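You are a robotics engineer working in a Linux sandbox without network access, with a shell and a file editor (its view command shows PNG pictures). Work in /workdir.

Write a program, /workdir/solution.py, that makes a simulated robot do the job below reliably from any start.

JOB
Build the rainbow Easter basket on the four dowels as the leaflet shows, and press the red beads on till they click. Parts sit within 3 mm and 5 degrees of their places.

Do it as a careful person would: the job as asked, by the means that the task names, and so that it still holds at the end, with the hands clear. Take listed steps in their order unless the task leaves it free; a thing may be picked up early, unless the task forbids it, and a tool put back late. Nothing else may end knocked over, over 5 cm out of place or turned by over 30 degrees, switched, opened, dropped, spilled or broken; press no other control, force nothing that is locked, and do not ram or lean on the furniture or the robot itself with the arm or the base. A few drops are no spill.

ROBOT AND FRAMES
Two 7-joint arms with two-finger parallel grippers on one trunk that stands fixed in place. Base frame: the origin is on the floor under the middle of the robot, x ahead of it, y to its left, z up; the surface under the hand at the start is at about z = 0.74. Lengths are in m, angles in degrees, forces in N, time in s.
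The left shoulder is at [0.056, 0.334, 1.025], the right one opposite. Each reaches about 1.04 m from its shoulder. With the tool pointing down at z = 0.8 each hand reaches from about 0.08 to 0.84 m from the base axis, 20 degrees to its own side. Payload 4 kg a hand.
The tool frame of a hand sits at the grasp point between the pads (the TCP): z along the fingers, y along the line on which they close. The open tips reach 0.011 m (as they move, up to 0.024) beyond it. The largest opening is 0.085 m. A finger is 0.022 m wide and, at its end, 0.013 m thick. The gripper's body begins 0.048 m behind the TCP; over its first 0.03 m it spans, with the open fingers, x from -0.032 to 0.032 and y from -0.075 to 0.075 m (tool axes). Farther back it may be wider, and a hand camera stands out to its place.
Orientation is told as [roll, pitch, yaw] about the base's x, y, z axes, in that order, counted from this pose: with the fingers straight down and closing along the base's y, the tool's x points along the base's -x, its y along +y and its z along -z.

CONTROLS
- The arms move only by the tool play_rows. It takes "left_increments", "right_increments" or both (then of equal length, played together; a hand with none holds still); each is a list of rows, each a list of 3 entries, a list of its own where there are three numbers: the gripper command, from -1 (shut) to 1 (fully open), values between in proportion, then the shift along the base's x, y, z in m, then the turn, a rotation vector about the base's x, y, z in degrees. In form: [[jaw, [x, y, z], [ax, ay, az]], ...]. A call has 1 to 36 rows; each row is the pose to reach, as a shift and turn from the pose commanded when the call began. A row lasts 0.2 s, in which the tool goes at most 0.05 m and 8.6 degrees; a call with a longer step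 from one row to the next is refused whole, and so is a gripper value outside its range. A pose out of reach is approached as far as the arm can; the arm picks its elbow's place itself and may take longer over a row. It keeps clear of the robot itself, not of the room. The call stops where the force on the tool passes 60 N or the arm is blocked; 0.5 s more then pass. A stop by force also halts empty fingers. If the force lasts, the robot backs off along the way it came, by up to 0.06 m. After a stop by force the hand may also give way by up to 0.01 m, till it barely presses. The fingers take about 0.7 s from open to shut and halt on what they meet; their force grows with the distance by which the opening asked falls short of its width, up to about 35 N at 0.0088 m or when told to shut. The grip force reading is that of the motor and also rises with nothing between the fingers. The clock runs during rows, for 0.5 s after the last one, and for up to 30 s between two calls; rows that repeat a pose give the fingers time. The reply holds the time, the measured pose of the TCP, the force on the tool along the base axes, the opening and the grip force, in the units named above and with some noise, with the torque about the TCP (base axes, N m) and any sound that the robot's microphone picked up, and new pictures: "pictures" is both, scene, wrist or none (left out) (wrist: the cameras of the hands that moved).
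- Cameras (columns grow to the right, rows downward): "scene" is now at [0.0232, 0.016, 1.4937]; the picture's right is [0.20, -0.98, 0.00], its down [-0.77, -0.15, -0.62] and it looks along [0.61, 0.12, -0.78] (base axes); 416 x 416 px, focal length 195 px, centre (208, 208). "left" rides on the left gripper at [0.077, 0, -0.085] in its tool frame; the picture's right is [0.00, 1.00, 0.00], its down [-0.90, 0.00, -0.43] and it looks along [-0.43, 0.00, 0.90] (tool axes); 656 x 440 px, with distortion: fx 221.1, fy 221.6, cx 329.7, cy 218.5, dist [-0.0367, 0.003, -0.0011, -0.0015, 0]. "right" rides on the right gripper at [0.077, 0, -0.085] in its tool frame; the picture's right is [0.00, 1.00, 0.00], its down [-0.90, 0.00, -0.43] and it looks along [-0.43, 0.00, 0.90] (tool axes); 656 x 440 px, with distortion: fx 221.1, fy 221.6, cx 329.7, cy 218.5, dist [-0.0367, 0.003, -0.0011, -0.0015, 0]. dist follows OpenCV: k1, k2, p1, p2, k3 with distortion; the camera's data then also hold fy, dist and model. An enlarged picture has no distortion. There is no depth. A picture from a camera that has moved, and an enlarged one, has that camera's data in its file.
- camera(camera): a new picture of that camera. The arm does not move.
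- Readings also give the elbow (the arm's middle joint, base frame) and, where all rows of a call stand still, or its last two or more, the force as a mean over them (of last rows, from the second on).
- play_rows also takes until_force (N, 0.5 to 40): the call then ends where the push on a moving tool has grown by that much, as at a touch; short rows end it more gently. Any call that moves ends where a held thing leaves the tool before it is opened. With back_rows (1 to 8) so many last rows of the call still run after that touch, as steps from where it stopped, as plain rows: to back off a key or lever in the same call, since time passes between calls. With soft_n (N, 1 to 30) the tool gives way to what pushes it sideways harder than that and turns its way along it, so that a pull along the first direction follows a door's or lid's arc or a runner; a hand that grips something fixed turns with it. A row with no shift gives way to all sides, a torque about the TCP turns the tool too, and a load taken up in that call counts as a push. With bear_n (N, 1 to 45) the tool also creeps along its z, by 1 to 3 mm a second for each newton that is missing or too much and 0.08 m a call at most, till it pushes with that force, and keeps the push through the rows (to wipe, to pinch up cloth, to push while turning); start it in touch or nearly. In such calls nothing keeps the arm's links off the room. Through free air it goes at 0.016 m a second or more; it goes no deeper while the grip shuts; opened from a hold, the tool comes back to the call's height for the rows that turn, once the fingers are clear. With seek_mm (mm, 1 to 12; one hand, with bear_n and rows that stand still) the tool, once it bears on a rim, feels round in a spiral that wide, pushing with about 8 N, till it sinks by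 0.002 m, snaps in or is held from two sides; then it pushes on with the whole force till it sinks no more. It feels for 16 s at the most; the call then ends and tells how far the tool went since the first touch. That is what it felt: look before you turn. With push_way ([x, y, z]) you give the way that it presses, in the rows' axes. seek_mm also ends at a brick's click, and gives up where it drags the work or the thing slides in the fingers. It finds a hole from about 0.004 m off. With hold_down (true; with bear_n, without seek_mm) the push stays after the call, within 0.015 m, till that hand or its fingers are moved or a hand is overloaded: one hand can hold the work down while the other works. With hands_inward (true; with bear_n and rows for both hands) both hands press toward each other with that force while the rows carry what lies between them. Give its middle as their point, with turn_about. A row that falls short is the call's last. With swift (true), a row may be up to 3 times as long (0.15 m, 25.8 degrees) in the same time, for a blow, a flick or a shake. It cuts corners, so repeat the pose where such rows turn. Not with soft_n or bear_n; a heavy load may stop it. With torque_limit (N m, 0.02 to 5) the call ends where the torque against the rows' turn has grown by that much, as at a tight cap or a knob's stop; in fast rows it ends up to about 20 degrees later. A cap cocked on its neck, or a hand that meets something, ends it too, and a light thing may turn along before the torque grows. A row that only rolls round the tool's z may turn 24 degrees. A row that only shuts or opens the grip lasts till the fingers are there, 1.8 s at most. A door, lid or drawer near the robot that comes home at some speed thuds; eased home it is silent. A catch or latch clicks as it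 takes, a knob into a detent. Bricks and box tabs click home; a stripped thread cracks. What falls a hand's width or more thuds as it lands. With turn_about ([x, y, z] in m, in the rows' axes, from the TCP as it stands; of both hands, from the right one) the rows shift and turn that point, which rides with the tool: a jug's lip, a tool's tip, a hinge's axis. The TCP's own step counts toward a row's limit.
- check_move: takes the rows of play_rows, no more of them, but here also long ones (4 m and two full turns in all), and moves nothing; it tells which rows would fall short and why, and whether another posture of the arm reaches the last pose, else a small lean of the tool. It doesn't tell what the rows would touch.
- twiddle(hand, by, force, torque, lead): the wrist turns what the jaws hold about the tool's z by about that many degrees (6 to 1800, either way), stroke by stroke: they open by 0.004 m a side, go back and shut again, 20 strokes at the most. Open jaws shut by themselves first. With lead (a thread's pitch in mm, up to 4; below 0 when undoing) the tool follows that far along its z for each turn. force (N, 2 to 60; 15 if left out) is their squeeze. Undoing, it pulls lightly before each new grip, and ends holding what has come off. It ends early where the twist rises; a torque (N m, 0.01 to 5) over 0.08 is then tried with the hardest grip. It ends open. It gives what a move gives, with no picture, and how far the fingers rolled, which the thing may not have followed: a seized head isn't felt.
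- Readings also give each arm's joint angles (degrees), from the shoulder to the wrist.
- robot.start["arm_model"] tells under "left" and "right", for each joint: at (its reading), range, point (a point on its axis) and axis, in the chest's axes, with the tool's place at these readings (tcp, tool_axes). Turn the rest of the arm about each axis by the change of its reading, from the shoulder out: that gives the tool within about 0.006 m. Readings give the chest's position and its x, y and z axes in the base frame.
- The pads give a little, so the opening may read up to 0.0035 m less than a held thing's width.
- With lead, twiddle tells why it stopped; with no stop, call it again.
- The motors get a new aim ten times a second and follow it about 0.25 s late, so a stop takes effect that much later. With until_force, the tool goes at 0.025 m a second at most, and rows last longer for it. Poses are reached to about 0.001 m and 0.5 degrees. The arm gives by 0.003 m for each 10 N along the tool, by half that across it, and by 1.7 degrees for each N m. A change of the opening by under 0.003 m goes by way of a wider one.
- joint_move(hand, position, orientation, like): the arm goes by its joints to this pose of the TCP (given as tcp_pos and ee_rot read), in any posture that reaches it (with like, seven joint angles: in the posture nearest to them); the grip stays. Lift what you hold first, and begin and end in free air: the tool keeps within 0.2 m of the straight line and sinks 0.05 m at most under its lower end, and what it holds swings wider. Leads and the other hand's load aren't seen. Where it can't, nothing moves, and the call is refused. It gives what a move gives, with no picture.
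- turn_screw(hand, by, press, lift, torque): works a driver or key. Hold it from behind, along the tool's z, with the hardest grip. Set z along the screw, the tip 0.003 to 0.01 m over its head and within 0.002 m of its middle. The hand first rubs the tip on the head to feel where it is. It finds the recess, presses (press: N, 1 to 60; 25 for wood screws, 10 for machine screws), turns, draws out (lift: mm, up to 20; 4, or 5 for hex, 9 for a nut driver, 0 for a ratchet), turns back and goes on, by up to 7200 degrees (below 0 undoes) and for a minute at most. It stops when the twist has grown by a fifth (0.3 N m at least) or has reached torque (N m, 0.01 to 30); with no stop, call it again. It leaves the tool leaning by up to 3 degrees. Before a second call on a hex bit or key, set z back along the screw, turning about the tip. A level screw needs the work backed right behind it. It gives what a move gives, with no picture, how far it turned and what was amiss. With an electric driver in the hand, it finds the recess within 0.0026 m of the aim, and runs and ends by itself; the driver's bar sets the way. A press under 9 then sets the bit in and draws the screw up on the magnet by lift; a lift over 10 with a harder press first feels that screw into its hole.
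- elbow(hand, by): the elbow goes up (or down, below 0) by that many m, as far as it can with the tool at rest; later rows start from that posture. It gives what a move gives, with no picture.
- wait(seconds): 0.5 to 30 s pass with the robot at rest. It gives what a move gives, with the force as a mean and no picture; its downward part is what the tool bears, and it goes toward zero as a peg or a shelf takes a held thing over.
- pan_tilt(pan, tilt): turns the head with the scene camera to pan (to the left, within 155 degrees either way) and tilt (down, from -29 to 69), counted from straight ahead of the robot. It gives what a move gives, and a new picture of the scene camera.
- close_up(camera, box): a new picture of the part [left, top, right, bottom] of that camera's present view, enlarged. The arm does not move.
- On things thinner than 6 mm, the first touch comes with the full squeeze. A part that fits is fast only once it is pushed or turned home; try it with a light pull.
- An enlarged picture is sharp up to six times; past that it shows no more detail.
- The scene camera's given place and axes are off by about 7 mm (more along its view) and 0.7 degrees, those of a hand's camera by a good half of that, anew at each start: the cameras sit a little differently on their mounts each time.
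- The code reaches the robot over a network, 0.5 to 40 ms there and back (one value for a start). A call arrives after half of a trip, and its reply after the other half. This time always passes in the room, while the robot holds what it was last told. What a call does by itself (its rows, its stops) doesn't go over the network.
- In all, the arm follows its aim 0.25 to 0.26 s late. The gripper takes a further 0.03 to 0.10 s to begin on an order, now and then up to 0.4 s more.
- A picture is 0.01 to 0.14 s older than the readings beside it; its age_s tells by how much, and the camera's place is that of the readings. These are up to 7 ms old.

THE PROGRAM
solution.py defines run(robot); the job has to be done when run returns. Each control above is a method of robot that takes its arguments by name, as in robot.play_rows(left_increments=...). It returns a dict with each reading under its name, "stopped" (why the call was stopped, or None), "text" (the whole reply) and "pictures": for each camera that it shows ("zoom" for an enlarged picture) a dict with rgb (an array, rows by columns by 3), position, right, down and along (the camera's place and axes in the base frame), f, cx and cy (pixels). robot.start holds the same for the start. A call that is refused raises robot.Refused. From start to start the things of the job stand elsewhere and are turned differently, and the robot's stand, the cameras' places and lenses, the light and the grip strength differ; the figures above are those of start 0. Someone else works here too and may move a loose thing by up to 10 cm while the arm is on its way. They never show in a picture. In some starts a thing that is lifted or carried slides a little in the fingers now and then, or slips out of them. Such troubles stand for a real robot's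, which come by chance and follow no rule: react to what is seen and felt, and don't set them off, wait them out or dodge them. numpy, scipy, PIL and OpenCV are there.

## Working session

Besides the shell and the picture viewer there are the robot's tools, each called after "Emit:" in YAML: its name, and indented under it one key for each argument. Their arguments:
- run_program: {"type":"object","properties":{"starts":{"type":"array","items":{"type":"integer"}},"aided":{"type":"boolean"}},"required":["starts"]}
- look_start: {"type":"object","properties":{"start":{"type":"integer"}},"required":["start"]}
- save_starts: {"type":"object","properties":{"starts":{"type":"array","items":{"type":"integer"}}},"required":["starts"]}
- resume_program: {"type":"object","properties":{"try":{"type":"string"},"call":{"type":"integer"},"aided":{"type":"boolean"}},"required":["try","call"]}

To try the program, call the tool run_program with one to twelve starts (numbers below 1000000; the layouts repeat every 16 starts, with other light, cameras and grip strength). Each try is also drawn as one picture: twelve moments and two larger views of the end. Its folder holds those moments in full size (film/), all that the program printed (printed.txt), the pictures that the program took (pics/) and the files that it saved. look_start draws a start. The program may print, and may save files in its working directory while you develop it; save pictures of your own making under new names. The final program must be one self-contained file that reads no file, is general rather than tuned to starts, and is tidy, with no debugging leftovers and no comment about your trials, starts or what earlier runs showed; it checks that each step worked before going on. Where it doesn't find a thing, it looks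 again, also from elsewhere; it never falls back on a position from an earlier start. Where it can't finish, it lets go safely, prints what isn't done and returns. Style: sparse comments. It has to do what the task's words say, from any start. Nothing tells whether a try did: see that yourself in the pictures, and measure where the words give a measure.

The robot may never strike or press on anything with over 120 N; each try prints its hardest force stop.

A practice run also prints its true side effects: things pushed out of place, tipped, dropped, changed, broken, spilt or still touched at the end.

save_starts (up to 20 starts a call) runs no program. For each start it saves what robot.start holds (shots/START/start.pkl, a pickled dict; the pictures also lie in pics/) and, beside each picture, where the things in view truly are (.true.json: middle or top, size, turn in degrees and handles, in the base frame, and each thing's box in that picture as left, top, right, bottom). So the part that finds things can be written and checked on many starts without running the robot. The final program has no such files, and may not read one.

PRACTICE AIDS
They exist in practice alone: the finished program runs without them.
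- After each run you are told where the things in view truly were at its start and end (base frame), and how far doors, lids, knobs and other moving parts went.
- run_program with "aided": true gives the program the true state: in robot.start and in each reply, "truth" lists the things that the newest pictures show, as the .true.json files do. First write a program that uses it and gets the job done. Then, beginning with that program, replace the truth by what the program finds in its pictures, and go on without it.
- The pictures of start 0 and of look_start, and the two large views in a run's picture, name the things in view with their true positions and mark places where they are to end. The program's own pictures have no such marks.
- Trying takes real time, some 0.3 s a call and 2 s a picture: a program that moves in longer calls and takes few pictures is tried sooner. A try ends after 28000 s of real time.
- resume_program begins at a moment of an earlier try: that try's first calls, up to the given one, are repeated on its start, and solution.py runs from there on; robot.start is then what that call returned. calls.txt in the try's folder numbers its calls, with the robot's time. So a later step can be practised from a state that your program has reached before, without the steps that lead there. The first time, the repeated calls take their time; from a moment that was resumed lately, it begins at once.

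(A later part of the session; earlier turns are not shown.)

```bash
cd /workdir && cat src/a_geom.py src/b_shapes.py src/c_vision.py
```

```text
"""Builds the rainbow Easter basket: six crosswise pairs of slats, the hoop and four beads."""
import itertools
from contextlib import suppress
from functools import cache, cached_property

import cv2
import numpy as np
from scipy.optimize import least_squares
from scipy.spatial import cKDTree
from scipy.spatial.transform import Rotation

UP = np.array([0.0, 0.0, 1.0])
DOWNWARD = np.diag([-1.0, 1.0, -1.0])


class Trouble(Exception):
    """A step that could not be done."""


# ---------------------------------------------------------------- poses

def turn(degrees):
    return cv2.Rodrigues(np.radians(np.asarray(degrees, float)))[0]


def turn_of(matrix):
    return Rotation.from_matrix(matrix).as_rotvec(degrees=True)


def pose(position=(0, 0, 0), axes=None):
    T = np.eye(4)
    T[:3, 3] = position
    if axes is not None:
        T[:3, :3] = axes
    return T


def level(position, yaw):
    return pose(position, turn(yaw * UP))


def tilted(roll, pitch):
    return pose(axes=turn([0, pitch, 0]) @ turn([roll, 0, 0]))


def inverse(T):
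    return pose(-T[:3, :3].T @ T[:3, 3], T[:3, :3].T)


def place(T, points):
    return np.asarray(points) @ T[:3, :3].T + T[:3, 3]


def shifted(T, by):
    return pose(T[:3, 3] + by, T[:3, :3])


def backed(T, by):
    return shifted(T, -by * T[:3, 2])


def turned_about(T, point, degrees):
    R = turn(degrees)
    return pose(point + R @ (T[:3, 3] - point), R @ T[:3, :3])


def yaw_of(T):
    return np.degrees(np.arctan2(T[1, 0], T[0, 0]))


def roll_and_pitch(T):
    return np.degrees([np.arctan2(T[2, 1], T[2, 2]), -np.arcsin(np.clip(T[2, 0], -1, 1))])


def wrap(angle, period=360.0):
    return (angle + period / 2) % period - period / 2


def unit(v):
    return v / (np.linalg.norm(v, axis=-1, keepdims=True) + 1e-12)


def tool_axes(yaw, lean=(0, 0, 0)):
    return turn(lean) @ turn(yaw * UP) @ DOWNWARD


def tool_yaw(T):
    return np.degrees(np.arctan2(-T[1, 0] - T[0, 1], T[1, 1] - T[0, 0]))


def tool_lean(T):
    return unit(np.cross(T[:3, 2], UP)) * np.degrees(np.arccos(np.clip(-T[2, 2], -1, 1)))


# ---------------------------------------------------------------- shapes

TABLE, BOARD = 0.740, 0.748
PITCH, THICK, WIDE, DOWEL = 0.055, 0.009, 0.018, 0.072
OPEN = 0.085
RAINBOW = ("purple", "blue", "green", "yellow", "orange", "pink")
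CORNERS = np.array(list(itertools.product((-1.0, 1.0), repeat=3)))


def box(*ranges):
    """Middle and half sizes of the box with these ranges."""
    return np.array([[(a + b) / 2 for a, b in ranges], [abs(a - b) / 2 for a, b in ranges]])


def corners(b):
    return b[0] + CORNERS * b[1]


def distance(T, boxes, points):
    """How far the points are from the nearest of these boxes; below zero inside one."""
    x, y, z = np.ascontiguousarray(np.moveaxis(place(inverse(T), points), -1, 0))
    return np.min([np.maximum(np.maximum(abs(x - m[0]) - h[0], abs(y - m[1]) - h[1]), abs(z - m[2]) - h[2])
                   for m, h in boxes], axis=0)


def circle(radius, count):
    angle = np.arange(count) * 2 * np.pi / count
    return radius * np.c_[np.cos(angle), np.sin(angle), 0 * angle]


def rounded_bar(half, radius):
    quarter = np.abs(circle(radius, 20)[:6])
    return (CORNERS[:, None] * (np.subtract(half, [radius, radius, 0]) + quarter)).reshape(-1, 3)


def tip_depth(opening):
    """How far the fingertips reach beyond the TCP."""
    return np.sqrt(0.055 ** 2 - (opening / 2 - 0.006) ** 2) - 0.0305


def finger_boxes(opening):
    """The two fingertips, then the two knuckles."""
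    tip, pad = tip_depth(opening), opening / 2
    return [box((-wide, wide), (side * pad, side * (pad + thick)), (tip - low, tip - high))
            for wide, thick, low, high in ((0.011, 0.0135, 0, 0.035), (0.014, 0.033, 0.035, 0.06))
            for side in (1, -1)]


def hand_boxes(opening):
    return finger_boxes(opening) + [box((-0.022, 0.022), (-0.066, 0.066), (-0.036, -0.048)),
                                    box((-0.034, 0.034), (-0.077, 0.077), (-0.048, -0.09)),
                                    box((-0.065, 0.1), (-0.03, 0.03), (-0.068, -0.16)),
                                    box((-0.05, 0.09), (-0.052, 0.052), (-0.12, -0.35))]


class Part:
    """A thing on the table: convex pieces and holes as cameras see them, and boxes to keep clear of."""
    holes = np.zeros((0, 3))
    lowest_edge, grain, extent, footprint = -1.0, 0.004, 0.11, slice(0, 1)
    grip_yaws, grip_rolls, grip_pitches, grip_offsets = (0, 180), (0,), (0, 6, 12), (0,)

    def __init__(self, colour, T):
        self.colour, self.T = colour, T
        self.failed = []

    def __str__(self):
        return f"{self.colour} {type(self).__name__.lower()}"

    @property
    def position(self):
        return self.T[:3, 3]

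    @property
    def outlines(self):
        return [(self.colour, piece) for piece in self.pieces]

    def hulls(self):
        return [place(self.T, corners(b)) for b in self.boxes]

    def points(self):
        return np.vstack(self.hulls())

    def resting(self, T):
        """T, laid exactly flat if it is nearly so on the board or the table."""
        roll, pitch = np.abs(roll_and_pitch(T))
        for floor in (BOARD, TABLE):
            if abs(T[2, 3] - floor - self.rest) < 0.003 and roll < self.roll_noise and pitch < 2:
                return level((*T[:2, 3], floor + self.rest), yaw_of(T))
        return T

    def guesses(self, points):
        """Poses that would explain these points in space."""
        return []

    @classmethod
    @cache
    def skin(cls):
        patches = []
        for middle, half in cls.boxes:
            axes = [np.linspace(-1, 1, int(2 * h / cls.grain) + 2) for h in half]
            cube = np.stack(np.meshgrid(*axes), -1).reshape(-1, 3)
            patches.append(middle + half * cube[np.abs(cube).max(1) == 1])
        return np.vstack(patches)

    @classmethod
    def pattern(cls, points):
        """Where its colour is and is not, as seen from above."""
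        gap = distance(np.eye(4), [b * [1, 1, 0] + [[0, 0, 0], UP] for b in cls.boxes[cls.footprint]], points)
        return [(1, gap < -0.002), (-1, (gap > 0.003) & (gap < 0.011))]


class Slat(Part):
    yaws, spins, rest = range(0, 180, 4), (0, 180), THICK / 2
    pieces = [rounded_bar((0.07, WIDE / 2, rest), 0.004)]
    holes = np.array([[PITCH, 0, 0], [-PITCH, 0, 0]])
    boxes = [box((-0.07, 0.07), (-WIDE / 2, WIDE / 2), (-rest, rest))]
    spread, play, roll_noise = np.array([8, 8, 6, 25, 6, 6]), np.array([6, 0.4, 3, 2, 6, 0.5]), 11
    grip_rolls, grip_pitches, grip_offsets = (0, 5, 10, 14), (0, 6, 12, 20, 30), (0, 0.006, 0.012, 0.025, 0.04, 0.052)
    bites, standing = (-0.003, 0.0, 0.0035), 55

    @property
    def handle(self):
        return (level(self.position, yaw_of(self.T)) @ tilted(0, roll_and_pitch(self.T)[1]))[:3, :3]

    def section(self, axes, offset):
        return place(self.T, CORNERS[:4] * [0, WIDE / 2, self.rest] + [offset, 0, 0])

    def guesses(self, points):
        middle = points.mean(0)
        x, y, z = way = np.linalg.svd(points - middle, full_matrices=False)[2][0]
        low, high = np.percentile((points - middle) @ way, (1, 99))
        yaw, pitch = np.degrees([np.arctan2(y, x), -np.arcsin(z)])
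        return [level(middle + along * way, yaw) @ tilted(roll, pitch)
                for roll in (0, 35, -35, 85) for along in (low + 0.069, high - 0.069)]


class Hoop(Part):
    yaws, spins, rest, footprint = range(0, 180, 4), (0, 180), 0.003, slice(0, 2)
    band, crown = 0.014, 0.083
    feet = np.array([[0, PITCH, 0], [0, -PITCH, 0]])
    arch = np.vstack([feet[0], circle(PITCH, 16)[:9, [2, 0, 1]] + (crown - PITCH) * UP, feet[1]])
    pieces = list(rounded_bar((0.07, WIDE / 2, rest), 0.004) + feet[:, None])
    holes = (Slat.holes + feet[:, None]).reshape(-1, 3)
    boxes = [np.array([foot, [0.07, WIDE / 2, 0.003]]) for foot in feet]
    boxes += [np.array([(a + b) / 2, np.abs(a - b) / 2 + [0.007, 0.003, 0.003]]) for a, b in zip(arch, arch[1:])]
    spread, play, roll_noise = np.array([8, 8, 6, 5, 5, 6]), np.array([3, 6, 3, 4, 2, 2]), 2
    grip_rolls, grip_pitches = (0, 4), (0, 6, 12, 20)
    bites = (0.0, 0.002, 0.008)

    @property
    def handle(self):
        return self.T[:3, :3] @ turn(90 * UP)

    def section(self, axes, offset):
        return place(self.T, CORNERS[::2, [0, 2, 1]] * [self.band / 2, 0, 0.003] + self.crown * UP)


class Bead(Part):
    yaws, spins, rest, radius, extent = [0], range(0, 360, 15), 0.0075, 0.0105, 0.025
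    pieces = [np.vstack([0.0105 * (np.cos(a) * circle(1, 40) + np.sin(a) * UP)
                         for a in np.linspace(-np.arcsin(rest / radius), np.pi / 2, 16)])]
    boxes = [box((-0.0095, 0.0095), (-0.0095, 0.0095), (-rest, radius))]
    spread, play, roll_noise = np.array([8, 8, 8, 0.1, 0.1, 0.1]), np.array([4, 4, 2, 0.1, 0.1, 0.1]), 2
    grip_yaws = spins
    bites = (0.002, 0.002, 0.0065)

    @property
    def handle(self):
        return np.eye(3)

    def section(self, axes, offset):
        return self.position + np.outer((1, -1), self.radius * axes[:, 1])

    def guesses(self, points):
        return [pose(np.median(points, axis=0))]


class Base(Part):
    yaws, rest, lowest_edge = range(-44, 45, 4), 0.019, -0.003
    felt = box((-0.044, 0.044), (-0.044, 0.044), (0.001, 0.001))
    plate = box((-0.075, 0.075), (-0.075, 0.075), (-0.016, 0))
    dowels = np.array([[1, 1, 0], [1, -1, 0], [-1, 1, 0], [-1, -1, 0]]) * PITCH
    outlines = [("green", corners(felt)), ("white", corners(plate) * (0.995 + 0.005 * (CORNERS[:, 2:] > 0)))]
    boxes = [felt, plate] + [box((x - 0.003, x + 0.003), (y - 0.003, y + 0.003), (0, DOWEL)) for x, y, _ in dowels]
    spread = np.array([8, 8, 0.4, 0.15, 0.15, 5])


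class Leaflet(Part):
    yaws, grain, extent, lean = range(-30, 31, 2), 0.012, 0.26, 23
    boxes = [box((0, 0), (-0.21, 0.21), (0, 0.3))]

    @classmethod
    def pattern(cls, points):
        x, y = points[..., 0], np.abs(points[..., 1])
        foot = (x > 0) & (x < 0.012)
        return [(1, foot & (y < 0.2)), (-0.5, (x < 0) & (x > -0.012) & (y < 0.2)), (-0.5, foot & (y > 0.22) & (y < 0.25))]


# ---------------------------------------------------------------- pictures

SHADES = {"wood": (170, 135, 97), "white": (200, 196, 192), "red": (190, 52, 48), "purple": (140, 95, 175),
          "blue": (78, 130, 186), "green": (88, 150, 74), "yellow": (215, 182, 56), "orange": (225, 134, 62),
          "pink": (215, 136, 166)}


def chroma(rgb):
    """Hue and saturation as a complex number."""
    r, g, b = np.moveaxis(np.asarray(rgb, np.float32), -1, 0)
    return (r - (g + b) / 2 + 0.866j * (g - b)) / (np.maximum(np.maximum(r, g), b) + 8)


def unlikeness(rgb, shade):
    """How far the pixels' chroma is from a shade's, allowing for glare that has cut off their red."""
    gap = np.abs(chroma(rgb) - chroma(shade))
    glaring = rgb[..., 0] > 250
    for glare in (0, 45):
        rest = rgb[glaring] - glare
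        rest[:, 0] = np.clip(rest[:, 1] * shade[0] / (shade[1] + 1e-6), rest[:, 0], 340 - glare)
        gap[glaring] = np.minimum(gap[glaring], np.abs(chroma(rest) - chroma(shade)))
    return gap


def likeness(rgb, colour, shades=SHADES):
    """From 0 to 1: how much nearer these pixels are to a colour than to any other."""
    near = unlikeness(rgb, shades[colour])
    rival = np.min([unlikeness(rgb, shade) for name, shade in shades.items() if name != colour], axis=0)
    lit = np.clip((rgb.max(-1) - (45 if colour == "white" else 15)) / 25, 0, 1)
    return np.clip(0.5 + 1.5 * (rival - near) / (rival + near + 1e-6), 0, 1) * lit


def balanced(rgb):
    """The picture under light in which the wood has its usual shade."""
    rgb = np.asarray(rgb, np.float32)
    c = chroma(rgb)
    wood = (np.abs(np.angle(c, deg=True) - 31) < 14) & (np.abs(np.abs(c) - 0.37) < 0.17)
    wood &= np.abs(rgb[..., 0] - 150) < 100
    if wood.mean() < 0.05:
        return rgb
    gain = SHADES["wood"] / np.median(rgb[wood], axis=0)
    return rgb * (gain / gain[0]).astype(np.float32)


class View:
    """A picture of a hand's camera."""

    def __init__(self, picture, arm):
        self.picture, self.arm, self.tool, self.width = picture, arm, arm.T.copy(), arm.width
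        axes = np.array([picture["right"], picture["down"], picture["along"]]).T
        self.nominal = pose(picture["position"], Rotation.from_matrix(axes).as_matrix())
        self.size = np.array(picture["rgb"].shape[1::-1])

    @cached_property
    def rgb(self):
        return balanced(self.picture["rgb"])

    @property
    def eye(self):
        return place(self.nominal, self.arm.mount[:3, 3])

    def project(self, points):
        p = self.picture
        local = place(inverse(self.nominal @ self.arm.mount), points)
        depth = np.maximum(local[..., 2], 0.005)
        x, y = local[..., 0] / depth, local[..., 1] / depth
        if "dist" in p:
            k1, k2, p1, p2, k3 = p["dist"]
            r = np.minimum(x * x + y * y, 4)
            k = 1 + r * (k1 + r * (k2 + r * k3)) + 2 * (p1 * y + p2 * x) * (r < 4)
            x, y = x * k + p2 * r, y * k + p1 * r
        return np.stack([p["f"] * x + p["cx"] - 0.5, p.get("fy", p["f"]) * y + p["cy"] - 0.5], -1)

    def scale(self, points):
        """Pixels per metre at these points."""
        return self.picture["f"] / np.maximum(place(inverse(self.nominal), points)[..., 2], 0.02)

    def free(self, hulls=()):
        """A mask of the pixels that neither the gripper nor these convex things cover."""
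        mask = np.ones(self.size[::-1], np.uint8)
        palm = box((-0.032, 0.032), (-0.04, 0.04), (-0.085, -0.07))
        links = [box((-0.018, 0.018), (s * self.width / 2, s * 0.066), (-0.075, -0.045)) for s in (1, -1)]
        for hull in [place(self.tool, corners(b)) for b in finger_boxes(self.width) + links + [palm]] + list(hulls):
            uv = np.clip(self.project(hull), -5000, 5000)
            cv2.fillConvexPoly(mask, cv2.convexHull(np.round(uv).astype(np.int32)), 0)
        return cv2.erode(mask, np.ones((5, 5), np.uint8), borderValue=0)


def sample(image, uv):
    uv = np.atleast_3d(np.asarray(uv, np.float32).T).T if np.ndim(uv) == 2 else uv.astype(np.float32)
    return cv2.remap(image, np.ascontiguousarray(uv), None, cv2.INTER_LINEAR)


# ---------------------------------------------------------------- finding parts

class Plan:
    """The table as seen from above, put together from views."""
    CELL = 0.002

    def __init__(self, views, middle, half, z=BOARD + 0.004, hidden=()):
        self.grid = self.cells(middle, half, z)
        self.rgb = np.zeros(self.grid.shape, np.float32)
        best = np.zeros(self.grid.shape[:2])
        for view in views:
            uv, ray = view.project(self.grid), view.eye - self.grid
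            worth = sample(view.free(hidden), uv) * ray[..., 2] ** 2 / np.linalg.norm(ray, axis=-1) ** 3
            self.rgb[worth > best] = sample(view.rgb, uv)[worth > best]
            best = np.maximum(best, worth)

    @classmethod
    def cells(cls, middle, half, z):
        x, y = (m + cls.CELL * np.arange(-int(h / cls.CELL), int(h / cls.CELL) + 1) for m, h in zip(middle, half))
        return np.stack(np.broadcast_arrays(x[None, :], y[:, None], z), -1)

    @classmethod
    @cache
    def stencil(cls, kind, yaw):
        zones = kind.pattern(cls.cells((0, 0), (kind.extent,) * 2, 0) @ turn(yaw * UP))
        return sum(weight * zone / zone.sum() for weight, zone in zones).astype(np.float32)

    def find(self, kind, colour, least=0.5):
        """Likely parts of this kind and colour, best first, each with the share of wood round it."""
        member = likeness(self.rgb, colour).astype(np.float32)
        score, best = np.full(member.shape, -1, np.float32), np.zeros(member.shape)
        for yaw in kind.yaws:
            match = cv2.filter2D(member, -1, self.stencil(kind, yaw), borderType=cv2.BORDER_CONSTANT)
            best[match > score] = yaw
            score = np.maximum(score, match)
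        found = []
        while len(found) < 8 and score.max() > least:
            cell = np.unravel_index(score.argmax(), score.shape)
            part = kind(colour, level(self.grid[cell], best[cell]))
            near = tuple(slice(max(i - 60, 0), i + 60) for i in cell)
            gap = distance(part.T, kind.boxes[kind.footprint], self.grid[near])
            part.setting = likeness(self.rgb[near][(gap > 0.006) & (gap < 0.03)], "wood").mean()
            score[near][gap < (0.06 if kind is Hoop else 0.009)] = -1
            found.append(part)
        return found


def carve(views, colour, middle, things):
    """The points in space round the middle that the views agree to be of this colour, apart from the known things."""
    known = [place(thing.T, piece) for thing in things for shade, piece in thing.outlines if shade == colour]
    cells = np.vstack([Plan.cells(middle, (0.17, 0.17), z)[::2, ::2] for z in np.arange(TABLE, TABLE + 0.15, 0.004)])
    votes = sum(sample(likeness(view.rgb, colour) * view.free(known), view.project(cells)) for view in views)
    return cells[votes > max(0.75 * votes.max(), 2.2)]


# ---------------------------------------------------------------- measuring parts

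def silhouette(view, T, piece):
    """Points along the outline of a convex piece, and the outline's direction at each."""
    ring = cv2.convexHull(view.project(place(T, piece)).astype(np.float32), returnPoints=False)[:, 0]
    loop = piece[np.r_[ring, ring[0]]]
    steps = np.diff(loop, axis=0)
    run = np.r_[0, np.cumsum(np.linalg.norm(steps, axis=1) + 1e-9)]
    # Short sides count for more than their length: they alone fix a slat lengthwise.
    worth = np.r_[0, np.cumsum(np.minimum(np.diff(run), 0.02 + 0.25 * np.diff(run)))]
    at = np.interp((np.arange(60) + 0.5) / 60 * worth[-1], worth, run)
    index = np.searchsorted(run, at) - 1
    return loop[index] + (at - run[index])[:, None] * unit(steps[index]), unit(steps[index])


def edge_marks(view, free, T, points, along, reach, inside):
    """Looks across an expected outline for the real one; inside rates colours as on its inner side."""
    world = place(T, points)
    uv = view.project(world)
    tangent = unit(view.project(place(T, points + 1e-4 * along)) - uv)
    normal = np.c_[tangent[:, 1], -tangent[:, 0]]
    scale = view.scale(world)
    span = np.maximum(reach * scale, 1.5)
    steps = np.arange(-np.ceil(span.max()) - 5, np.ceil(span.max()) + 5.1, 0.5)
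    track = uv[:, None] + steps[:, None] * normal[:, None]
    profile = sample(view.rgb, track)
    rating = inside(profile)
    drop = (rating[:, :-8] - rating[:, 8:]) * (sample(free, track)[:, 4:-4] > 0)
    favour = np.exp(-0.5 * (steps[4:-4] / span[:, None]) ** 2) * (np.abs(steps[4:-4]) <= span[:, None] + 1)
    rows = np.arange(len(uv))
    peak = np.argmax(drop * favour, axis=1)
    found = drop[rows, peak] * (favour[rows, peak] > 0) > 0.35
    # The edge lies where the colour is halfway between its two sides.
    window = profile[rows[:, None], np.clip(peak[:, None] + np.arange(-1, 10), 0, len(steps) - 1)]
    change = window[:, -1] - window[:, 0]
    share = np.einsum("ijk,ik->ij", window - window[:, :1], change) / ((change ** 2).sum(1, keepdims=True) + 1e-6)
    offset = steps[peak + 4] + 0.5 * (5.5 - np.clip(share, 0, 1).sum(1))
    shown = sample(free, uv)[0] > 0
    keep = shown & found
    return dict(view=view, points=points[keep], uv=(uv + offset[:, None] * normal)[keep], normal=normal[keep],
                scale=scale[keep], shown=shown.sum())


def shade_at(view, free, uv, colour):
    """The shade that a colour has at these pixels."""
    shades = sample(view.rgb, uv)[0]
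    shades = shades[(unlikeness(shades, SHADES[colour]) < 0.2) & (sample(free, uv)[0] > 0) & (shades.max(-1) > 40)]
    return np.median(shades, axis=0) if len(shades) > 8 else SHADES[colour]


def edges_of(part, T, view):
    for colour, piece in part.outlines:
        points, along = silhouette(view, T, piece)
        keep = points[:, 2] > part.lowest_edge
        if keep.any():
            yield colour, piece.mean(0), points[keep], along[keep]


def screens(part, T, view, things):
    """The boxes of the things that hide some of the part's outline."""
    outline = place(T, np.vstack([part.holes] + [edge[2] for edge in edges_of(part, T, view)])) + 0.003 * UP
    for thing in things:
        start, end = place(inverse(thing.T), outline), place(inverse(thing.T), view.eye)
        for b in thing.boxes[thing.footprint.stop if thing is part else 0:]:
            cuts = (corners(b)[[0, -1], None] - start) / (end - start + 1e-9)
            if (cuts.min(0).max(1, initial=0) <= cuts.max(0).min(1, initial=1)).any():
                yield place(thing.T, corners(b))


def marks_of(part, T, view, free, reach):
    marks = []
    for colour, middle, points, along in edges_of(part, T, view):
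        inner, outer = (view.project(place(T, middle + share * (points - middle))) for share in (0.5, 1.8))
        shades = {**SHADES, colour: shade_at(view, free, inner, colour), "wood": shade_at(view, free, outer, "wood")}
        marks.append(edge_marks(view, free, T, points, along, reach, lambda rgb: likeness(rgb, colour, shades)))
    for hole in part.holes:
        ray = unit(place(inverse(T), view.eye) - hole)
        if abs(ray[2]) < 0.35:
            continue
        middle, rim = hole + np.sign(ray[2]) * part.rest * UP, circle(1, 16)
        face = np.median(sample(view.rgb, view.project(place(T, middle + 0.0065 * rim)))[0], axis=0)

        def differs(rgb):
            return np.clip(np.linalg.norm(rgb - face, axis=-1) / (np.linalg.norm(face) + 1) / 0.3, 0, 1)
        along = -np.sign(ray[2]) * np.cross(UP, rim)
        marks.append(edge_marks(view, free, T, middle + 0.0036 * rim, along, min(reach, 0.0025), differs))
    return marks


def misses(mark, T):
    """How far, in metres, the edges found lie from the outline."""
    return ((mark["view"].project(place(T, mark["points"])) - mark["uv"]) * mark["normal"]).sum(1) / mark["scale"]


def fit(part, T, views, spread, reach, things, riders=(), arm=None):
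    """The pose near T at which the part's outline meets the edges in the views, and the share of it that does.

    spread is how far T may be off: along the part's axes in mm, about them in degrees. The things may hide the
    part, and the riders move with it. Given an arm, the seat of its camera is fitted too."""
    def moved(x):
        if arm:
            arm.mount = pose(x[6:9] * 0.004, turn(x[9:] * 0.6))
        return T @ pose(x[:3] * spread[:3] / 1000, turn(x[3:6] * spread[3:]))

    def residuals(x):
        guess = moved(x)
        off = np.concatenate([np.zeros(0)] + [misses(mark, guess) for mark in marks]) / (0.25 * reach)
        return np.r_[np.sign(off) * np.sqrt(np.log1p(off ** 2)), x * 0.0005 / (0.25 * reach)]

    x = np.zeros(12 if arm else 6)
    members = [(member, inverse(part.T) @ member.T) for member in (part, *riders)]
    sights = [(member, seat, view, view.free(screens(member, T @ seat, view, things)))
              for member, seat in members for view in views]
    for reach in np.geomspace(reach, 0.0012, 5):
        marks = [dict(mark, points=place(seat, mark["points"])) for member, seat, view, free in sights
                 for mark in marks_of(member, moved(x) @ seat, view, free, reach) if mark["shown"]]
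        x = least_squares(residuals, x, max_nfev=8).x
    best = moved(x)
    hits = sum(np.exp(-0.5 * (misses(mark, best) * np.minimum(mark["scale"], 1600)) ** 2).sum() for mark in marks)
    return best, hits / max(sum(mark["shown"] for mark in marks), 20 * len(views))


def best_fit(part, guesses, views, things):
    fits = [(part.T, 0)]
    for T in guesses:
        fits.append(fit(part, T, views, part.spread, 0.01, things))
        if fits[-1][1] > 0.82:
            break
    T, quality = max(fits, key=lambda f: f[1])
    return T @ tilted(180 if isinstance(part, Slat) and T[2, 2] < 0 else 0, 0), quality
```

```bash
cd /workdir && cat src/d_arm.py src/e_plan.py
```

```text
# ---------------------------------------------------------------- arms

class Arm:
    WRIST = 0.31
    NEAREST, FARTHEST, ACROSS, BERTH = 0.262, 0.722, 80, 0.19

    def __init__(self, robot, side):
        self.robot, self.side = robot, side
        self.sign = 1 if side == "left" else -1
        self.shoulder = np.array([0.056, 0.334 * self.sign, 1.025])
        self.mount = np.eye(4)
        self.held = self.hold = self.source = None
        self.parked = False
        self.read(robot.start)
        self.aim, self.opening = self.T.copy(), OPEN
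        self.first = View(robot.start["pictures"][side], self)

    def read(self, reply):
        def value(name):
            return np.array(reply[f"{self.side}_{name}"], float)
        axes = Rotation.from_euler("xyz", value("ee_rot"), degrees=True).as_matrix() @ DOWNWARD
        self.T = pose(value("tcp_pos"), axes)
        self.force, self.width = value("wrist_force"), float(value("gripper_width"))
        self.joints, self.text = value("joint angles"), reply["text"]
        if self.held:
            self.held.T = self.T @ self.hold

    @property
    def position(self):
        return self.T[:3, 3]

    def points(self, T):
        """The corners of the hand and of what it holds, with the tool at T."""
        points = [corners(b) for b in hand_boxes(self.opening)]
        if self.held:
            points += [place(self.hold, corners(b)) for b in self.held.boxes]
        return place(T, np.vstack(points))

    def slant(self):
        """How far a held slat is rolled about its length when the fingers are level."""
        return np.degrees(np.arctan2(-self.hold[2, 1], -self.hold[2, 2])) if isinstance(self.held, Slat) else 0

    def polar(self, position):
        d = position[:2] - self.shoulder[:2]
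        return np.hypot(*d), np.degrees(np.arctan2(d[1], d[0]))

    def easy_yaw(self, position):
        """The tool yaw that leaves the last joint in the middle of its range."""
        return self.polar(position)[1] + 180 * self.sign

    def twist(self, T):
        return wrap(tool_yaw(T) - self.easy_yaw(self.wrist(T)))

    def wrist(self, T):
        return T[:3, 3] - self.WRIST * T[:3, 2]

    def stretch(self, T):
        return np.linalg.norm(self.wrist(T) - self.shoulder)

    def berth(self, T):
        """The level way from the other shoulder to the wrist."""
        return (self.wrist(T) - self.shoulder * [1, -1, 1]) * [1, 1, 0]

    def strain(self, T):
        """0 for an easy pose, rising toward the arm's limits, and infinite beyond them."""
        stretch, across, twist = self.stretch(T), -self.sign * self.polar(self.wrist(T))[1], abs(self.twist(T))
        if not self.NEAREST <= stretch <= self.FARTHEST or across > self.ACROSS or twist > 130:
            return np.inf
        if np.linalg.norm(self.berth(T)) < self.BERTH:
            return np.inf
        return (twist / 130) ** 2 + max(stretch - 0.66, 0.3 - stretch, 0) * 15 + max(across - 50, 0) / 8

    def effort(self, position):
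        """The strain of working at a position with the tool upright."""
        return self.strain(pose(position + 0.02 * UP, tool_axes(self.easy_yaw(position))))

    def leaned(self, T, about=None):
        """T, leaned about a point by as little as brings the wrist within reach."""
        about = T[:3, 3] if about is None else about
        for _ in range(40):
            if self.stretch(T) < self.NEAREST + 0.01:
                way = self.wrist(T) - self.shoulder
            elif self.stretch(T) > self.FARTHEST - 0.005:
                way = self.shoulder - self.wrist(T)
            elif np.linalg.norm(self.berth(T)) < self.BERTH:
                way = self.berth(T)
            else:
                break
            T = turned_about(T, about, unit(np.cross(UP, way)))
        return T

    def rows(self, poses):
        jaw = float(np.clip(2 * self.opening / OPEN - 1, -1, 1))
        return [[jaw, (T[:3, 3] - self.aim[:3, 3]).tolist(), turn_of(T[:3, :3] @ self.aim[:3, :3].T).tolist()]
                for T in poses]

    def play(self, poses, **options):
        """Moves through the poses; False if the arm was stopped on the way."""
        while poses:
            count = 1
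            while count < min(len(poses), 36):
                if np.linalg.norm(turn_of(poses[count][:3, :3] @ self.aim[:3, :3].T)) > 165:
                    break
                count += 1
            batch, poses = poses[:count], poses[count:]
            reply = self.robot.play_rows(**{f"{self.side}_increments": self.rows(batch)}, **options)
            self.read(reply)
            strayed = np.linalg.norm(self.position - batch[-1][:3, 3]) > 0.006
            self.aim = self.T.copy() if reply["stopped"] or strayed or "bear_n" in options else batch[-1].copy()
            if self.held and self.width < 0.005:
                lost, self.held = self.held, None
                raise Trouble(f"the {lost} slipped out of the fingers")
            if reply["stopped"]:
                return False
        return True

    def line(self, goal, step=0.04, start=None):
        start = self.aim if start is None else start
        shift = goal[:3, 3] - start[:3, 3]
        swing = turn_of(goal[:3, :3] @ start[:3, :3].T)
        count = int(np.ceil(max(np.linalg.norm(shift) / step, np.linalg.norm(swing) / 8, 1)))
        return [pose(start[:3, 3] + u * shift, turn(u * swing) @ start[:3, :3])
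                for u in np.arange(1, count + 1) / count]

    def arc(self, start, goal, dodge, step):
        """A way round the shoulder that turns the wrist through the middle of its range."""
        now = -self.sign * self.joints[6]
        ends = []
        for T, twist in ((start, now + wrap(self.twist(start) - now)), (goal, self.twist(goal))):
            radius, bearing = self.polar(self.wrist(T))
            ends.append(np.r_[radius, bearing, T[2, 3], bearing + 180 * self.sign + twist, tool_lean(T)])
        count = int(max(abs(ends[1][3] - ends[0][3]) / 8, np.linalg.norm(goal[:3, 3] - start[:3, 3]) / step)) + 1
        way = [start]
        for radius, bearing, z, yaw, *lean in np.linspace(ends[0], ends[1], count + 1)[1:-1]:
            axes = tool_axes(yaw, lean)
            x, y, _ = self.shoulder + turn(bearing * UP) @ [radius, 0, 0] + self.WRIST * axes[:, 2]
            way += self.line(dodge(pose((x, y, z), axes)), 0.048, way[-1])
        return way[1:] + self.line(goal, 0.048, way[-1])

    def way_to(self, goal, height, dodge, step):
        """Up to the height, across, and down to the goal."""
        def raised(T):
            return self.leaned(shifted(T, (height - T[2, 3]) * UP)) if T[2, 3] < height - 0.003 else T
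        start, over = raised(self.aim), raised(goal)
        return ([] if start is self.aim else self.line(start, step), self.arc(start, over, dodge, step),
                [] if over is goal else self.line(goal, step, over))

    def untangle(self):
        """Brings the elbow back over the line from the shoulder to the wrist if it has strayed far."""
        easy = [-self.sign * self.polar(self.wrist(self.T))[1], 25, 0, 85, 0, 75, -self.sign * self.twist(self.T)]
        if np.abs(self.joints - easy)[[0, 2, 4, 6]].max() > 75:
            angles = Rotation.from_matrix(self.T[:3, :3] @ DOWNWARD).as_euler("xyz", degrees=True)
            with suppress(self.robot.Refused):
                self.read(self.robot.joint_move(hand=self.side, position=self.position.tolist(),
                                                orientation=angles.tolist(), like=[float(a) for a in easy]))
                self.aim = self.T.copy()

    def nudge(self, goal, gain=1.0):
        """A short straight move that corrects what the readings show to be off."""
        error = goal[:3, 3] - self.position
        swing = turn_of(goal[:3, :3] @ self.T[:3, :3].T)
        target = pose(self.aim[:3, 3] + error * [gain, gain, 1], turn(gain * swing) @ self.aim[:3, :3])
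        self.play(self.line(target))

    def settle(self, goal, points, within):
        """Corrects the pose till these points of the tool frame stand over their places."""
        for gain in (1, 0.8, 0.8, 0.6, 0.6, 0.6):
            error = place(self.T, points) - place(goal, points)
            if np.linalg.norm(error[:, :2], axis=1).max() < within and np.abs(error[:, 2]).max() < 0.002:
                return
            self.nudge(goal, gain)

    def gap_to(self, goal):
        return (goal[:3, 3] - self.position) @ goal[:3, 2]

    def shift(self, by, step=0.04, **options):
        return self.play(self.line(shifted(self.aim, by), step), **options)

    def grip(self, opening):
        self.opening = opening
        self.play([self.aim])

    def rest(self):
        self.read(self.robot.wait(seconds=0.5))

    def look(self, points=None, margin=14):
        """A picture, enlarged round the points if any are given."""
        if points is None:
            return View(self.robot.camera(camera=self.side)["pictures"][self.side], self)
        uv = self.first.project(place(self.first.tool @ inverse(self.T), points))
        low = np.clip(uv.min(0) - margin, 0, self.first.size - 60)
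        high = np.clip(uv.max(0) + margin, low + 60, self.first.size)
        reply = self.robot.close_up(camera=self.side, box=[*map(int, low), *map(int, high)])
        return View(reply["pictures"]["zoom"], self)


# ---------------------------------------------------------------- planning

def clearance(T, opening, cloud):
    """How far a hand at T is from these points, and all of it but the fingertips from the board."""
    boxes = np.array(hand_boxes(opening))
    lowest = T[2, 3] + (boxes[2:, 0] @ T[2, :3] - boxes[2:, 1] @ np.abs(T[2, :3])).min()
    return min(lowest - BOARD, distance(T, boxes, cloud).min(initial=1.0))


def tightness(gap):
    return np.inf if gap < 0.002 else 250 * max(0.01 - gap, 0)


def both_ways(values):
    return sorted({*values, *(-value for value in values)})


class Grasp:
    """A way to hold a part. Its bite is how far the fingertips reach past the points of touch."""

    def __init__(self, part, yaw, roll, pitch, offset, room):
        axes = part.handle @ turn(yaw * UP) @ tilted(roll, pitch)[:3, :3] @ DOWNWARD
        section = part.section(axes, offset)
        _, across, deep = ((section - section.mean(0)) @ axes).T
        self.span = np.ptp(across)
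        self.opening = self.span + room
        outermost = np.array([across > across.max() - 0.003, across < across.min() + 0.003])
        touch = (outermost @ deep / outermost.sum(1)).max()
        T = pose(section.mean(0) - tip_depth(self.span) * axes[:, 2], axes)
        fingers = [place(backed(T, tip_depth(self.opening) - tip_depth(self.span)), corners(b))
                   for b in finger_boxes(self.opening)[:2]]
        floors = [BOARD if section[side * across > 0, 2].max() > BOARD + 0.004 else TABLE for side in (1, -1)]
        sink = min((finger[:, 2].min() - floor - 0.001) / -axes[2, 2] for finger, floor in zip(fingers, floors))
        sink = min(sink, touch + part.bites[2])
        self.T, self.bite = backed(T, -sink), sink - touch
        self.hold = inverse(self.T) @ part.T
        self.sunk_fingers = np.vstack(fingers) if max(floors) == TABLE else None
        self.askew = np.degrees(np.arcsin(min(abs(self.hold[1, 2]), 1)))
        self.square = self.askew < 7 and abs(offset) < 0.015


class Scene:
    """Where everything is, and how a hand can get at it."""

    def __init__(self, arms):
        self.arms = arms
        self.base = self.leaflet = self.area = None
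        self.loose, self.built = [], []

    def things(self, but=None):
        return [thing for thing in (self.base, self.leaflet, *self.loose, *self.built) if thing not in (None, but)]

    def cloud(self, near, but=None, above=0.0, within=0.14):
        points = np.vstack([place(thing.T, thing.skin()) for thing in self.things(but)])
        reach = within + 2 * np.maximum(points[:, 2] - BOARD - 0.01, 0)
        return points[(np.linalg.norm(points[:, :2] - near[:2], axis=1) < reach) & (points[:, 2] > above)]

    def tall_hulls(self):
        return [hull for thing in self.things() if thing.points()[:, 2].max() > BOARD + 0.02 for hull in thing.hulls()]

    def move_base(self, T):
        for part in self.built:
            part.T = T @ inverse(self.base.T) @ part.T
        self.base.T = T

    def inside(self, points):
        """How far the points lie within the area over which the parts were spread, which is about the board."""
        return (self.area[1] - np.abs(points[..., :2] - self.area[0])).min(-1)

    def rise(self, part, seat):
        """How far above its seat a part just meets the tips of the dowels."""
        return DOWEL - seat[2, 3] + part.rest

    def sits_on(self, part, T, seat):
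        """Whether a part at T is on this seat, whichever way round."""
        places = place(self.base.T @ seat, part.holes if len(part.holes) else [[0, 0, 0]])
        return cKDTree(places).query(place(T, part.holes if len(part.holes) else [[0, 0, 0]]))[0].max() < 0.004

    def seating(self, arm, part, hold, seat):
        """The cost of the best way for this arm to seat a part so held, and the part's pose there on the base."""
        there = self.base.T @ seat
        cloud = self.cloud(there[:3, 3], part, there[2, 3] - part.rest + 0.003, 0.08)
        options = []
        for spin in part.spins:
            T = there @ level((0, 0, 0), spin) @ inverse(hold)
            strain = max(arm.strain(T), arm.strain(shifted(T, (self.rise(part, seat) + 0.01) * UP)))
            options.append((strain, spin, T))
        best = np.inf, None
        for cost, spin, T in sorted(options, key=lambda option: option[0]):
            if cost < best[0]:
                cost += tightness(clearance(T, WIDE + 0.012, cloud))
            if cost < best[0]:
                best = cost, seat @ level((0, 0, 0), spin)
        return best

    def grasp(self, part, seat):
        """The best way to take a part: straight to its seat if that can be done, or else to a better place."""
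        cloud = self.cloud(part.position, part, part.points()[:, 2].min() + 0.001)
        styles = itertools.product(part.grip_yaws, *map(both_ways, (part.grip_rolls, part.grip_pitches, part.grip_offsets)),
                                   (0.014, 0.009, 0.005))
        styles = [(0.02 * abs(roll) + 0.04 * abs(pitch) + 25 * abs(offset) + 12000 * (0.014 - room) ** 2,
                   yaw, roll, pitch, offset, room) for yaw, roll, pitch, offset, room in styles]
        least, best, seatings = np.inf, None, {}
        for prior, *style in sorted(styles):
            if prior >= least:
                break
            grasp = Grasp(part, *style)
            if grasp.bite < part.bites[0]:
                continue
            prior += 300 * (part.bites[2] - grasp.bite) + 0.03 * min(grasp.askew, 90 - grasp.askew)
            if grasp.sunk_fingers is not None:
                prior += 150 * max(self.inside(grasp.sunk_fingers).max() - self.inside(part.position) + 0.005, 0)
                prior += 150 * (max(part.grip_offsets) - abs(style[3]))
            for arm in self.arms:
                cost = prior + arm.strain(grasp.T) + self.misgiving(arm, part, grasp.T)
                if cost < least:
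                    cost += tightness(min(clearance(backed(grasp.T, by), grasp.opening, cloud) for by in (0, 0.03)))
                if cost >= least:
                    continue
                key = arm, *np.round(grasp.hold[:3, 2:], 3).flat
                if key not in seatings:
                    fit_to_seat = grasp.square and grasp.bite >= part.bites[1]
                    seatings[key] = self.seating(arm, part, grasp.hold, seat)[0] if fit_to_seat else np.inf
                cost += min(seatings[key], 5)
                if cost < least:
                    least, best = cost, (arm, grasp, seatings[key] < 5)
        if best is None:
            raise Trouble(f"no hand can get at the {part}")
        return best

    def misgiving(self, arm, part, T):
        """A cost for being like a grasp that has failed."""
        return sum(3 * np.exp(-(np.linalg.norm(turn_of(T[:3, :3] @ failed[:3, :3].T)) / 25) ** 2
                              - (np.linalg.norm(T[:3, 3] - failed[:3, 3]) / 0.03) ** 2)
                   for by, failed in part.failed if by is arm)

    def free_spot(self, arm, seat):
        """A tool pose that lays the held part on a free piece of the board, from where it can be seated."""
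        part = arm.held
        grip = tilted(arm.slant(), 0) @ inverse(arm.hold)
        grip = shifted(grip, -arm.points(grip)[:, 2].min() * UP)
        openings = [WIDE + 0.012] + ([OPEN] if abs(arm.slant()) > Slat.standing else [])
        cloud = self.cloud(self.base.position, part, within=1.0)
        taken = cKDTree(cloud[:, :2])
        spots = Plan.cells(*self.area, BOARD)[::8, ::8].reshape(-1, 3)
        there = (self.base.T @ seat)[:3, 3]
        onward = np.min([[other.effort(spot) + other.effort(there) for spot in spots] for other in self.arms], axis=0)
        onward += np.linalg.norm(spots - there, axis=1) + 4 * np.linalg.norm(spots - part.position, axis=1)
        options = []
        for yaw in range(0, 360, 15):
            outline = spots[:, None] + place(level((0, 0, 0), yaw), part.skin()[::max(len(part.skin()) // 25, 1)])
            gap = taken.query(outline[..., :2], distance_upper_bound=0.04)[0].min(1)
            costs = onward + 150 * np.maximum(0.035 - gap, 0) + 80 * np.maximum(0.07 - self.inside(outline).min(1), 0)
            options += [(cost, yaw, *spot) for cost, spot in zip(costs[gap > 0.008], spots[gap > 0.008])]
        least, best = np.inf, None
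        for cost, yaw, *spot in sorted(options):
            if cost >= least:
                break
            T = level(spot, yaw) @ grip
            cost += arm.strain(T)
            if cost < least:
                cost += tightness(min(clearance(T, opening, cloud) for opening in openings) - 0.004)
            if cost < least:
                least, best = cost, T
        return best
```

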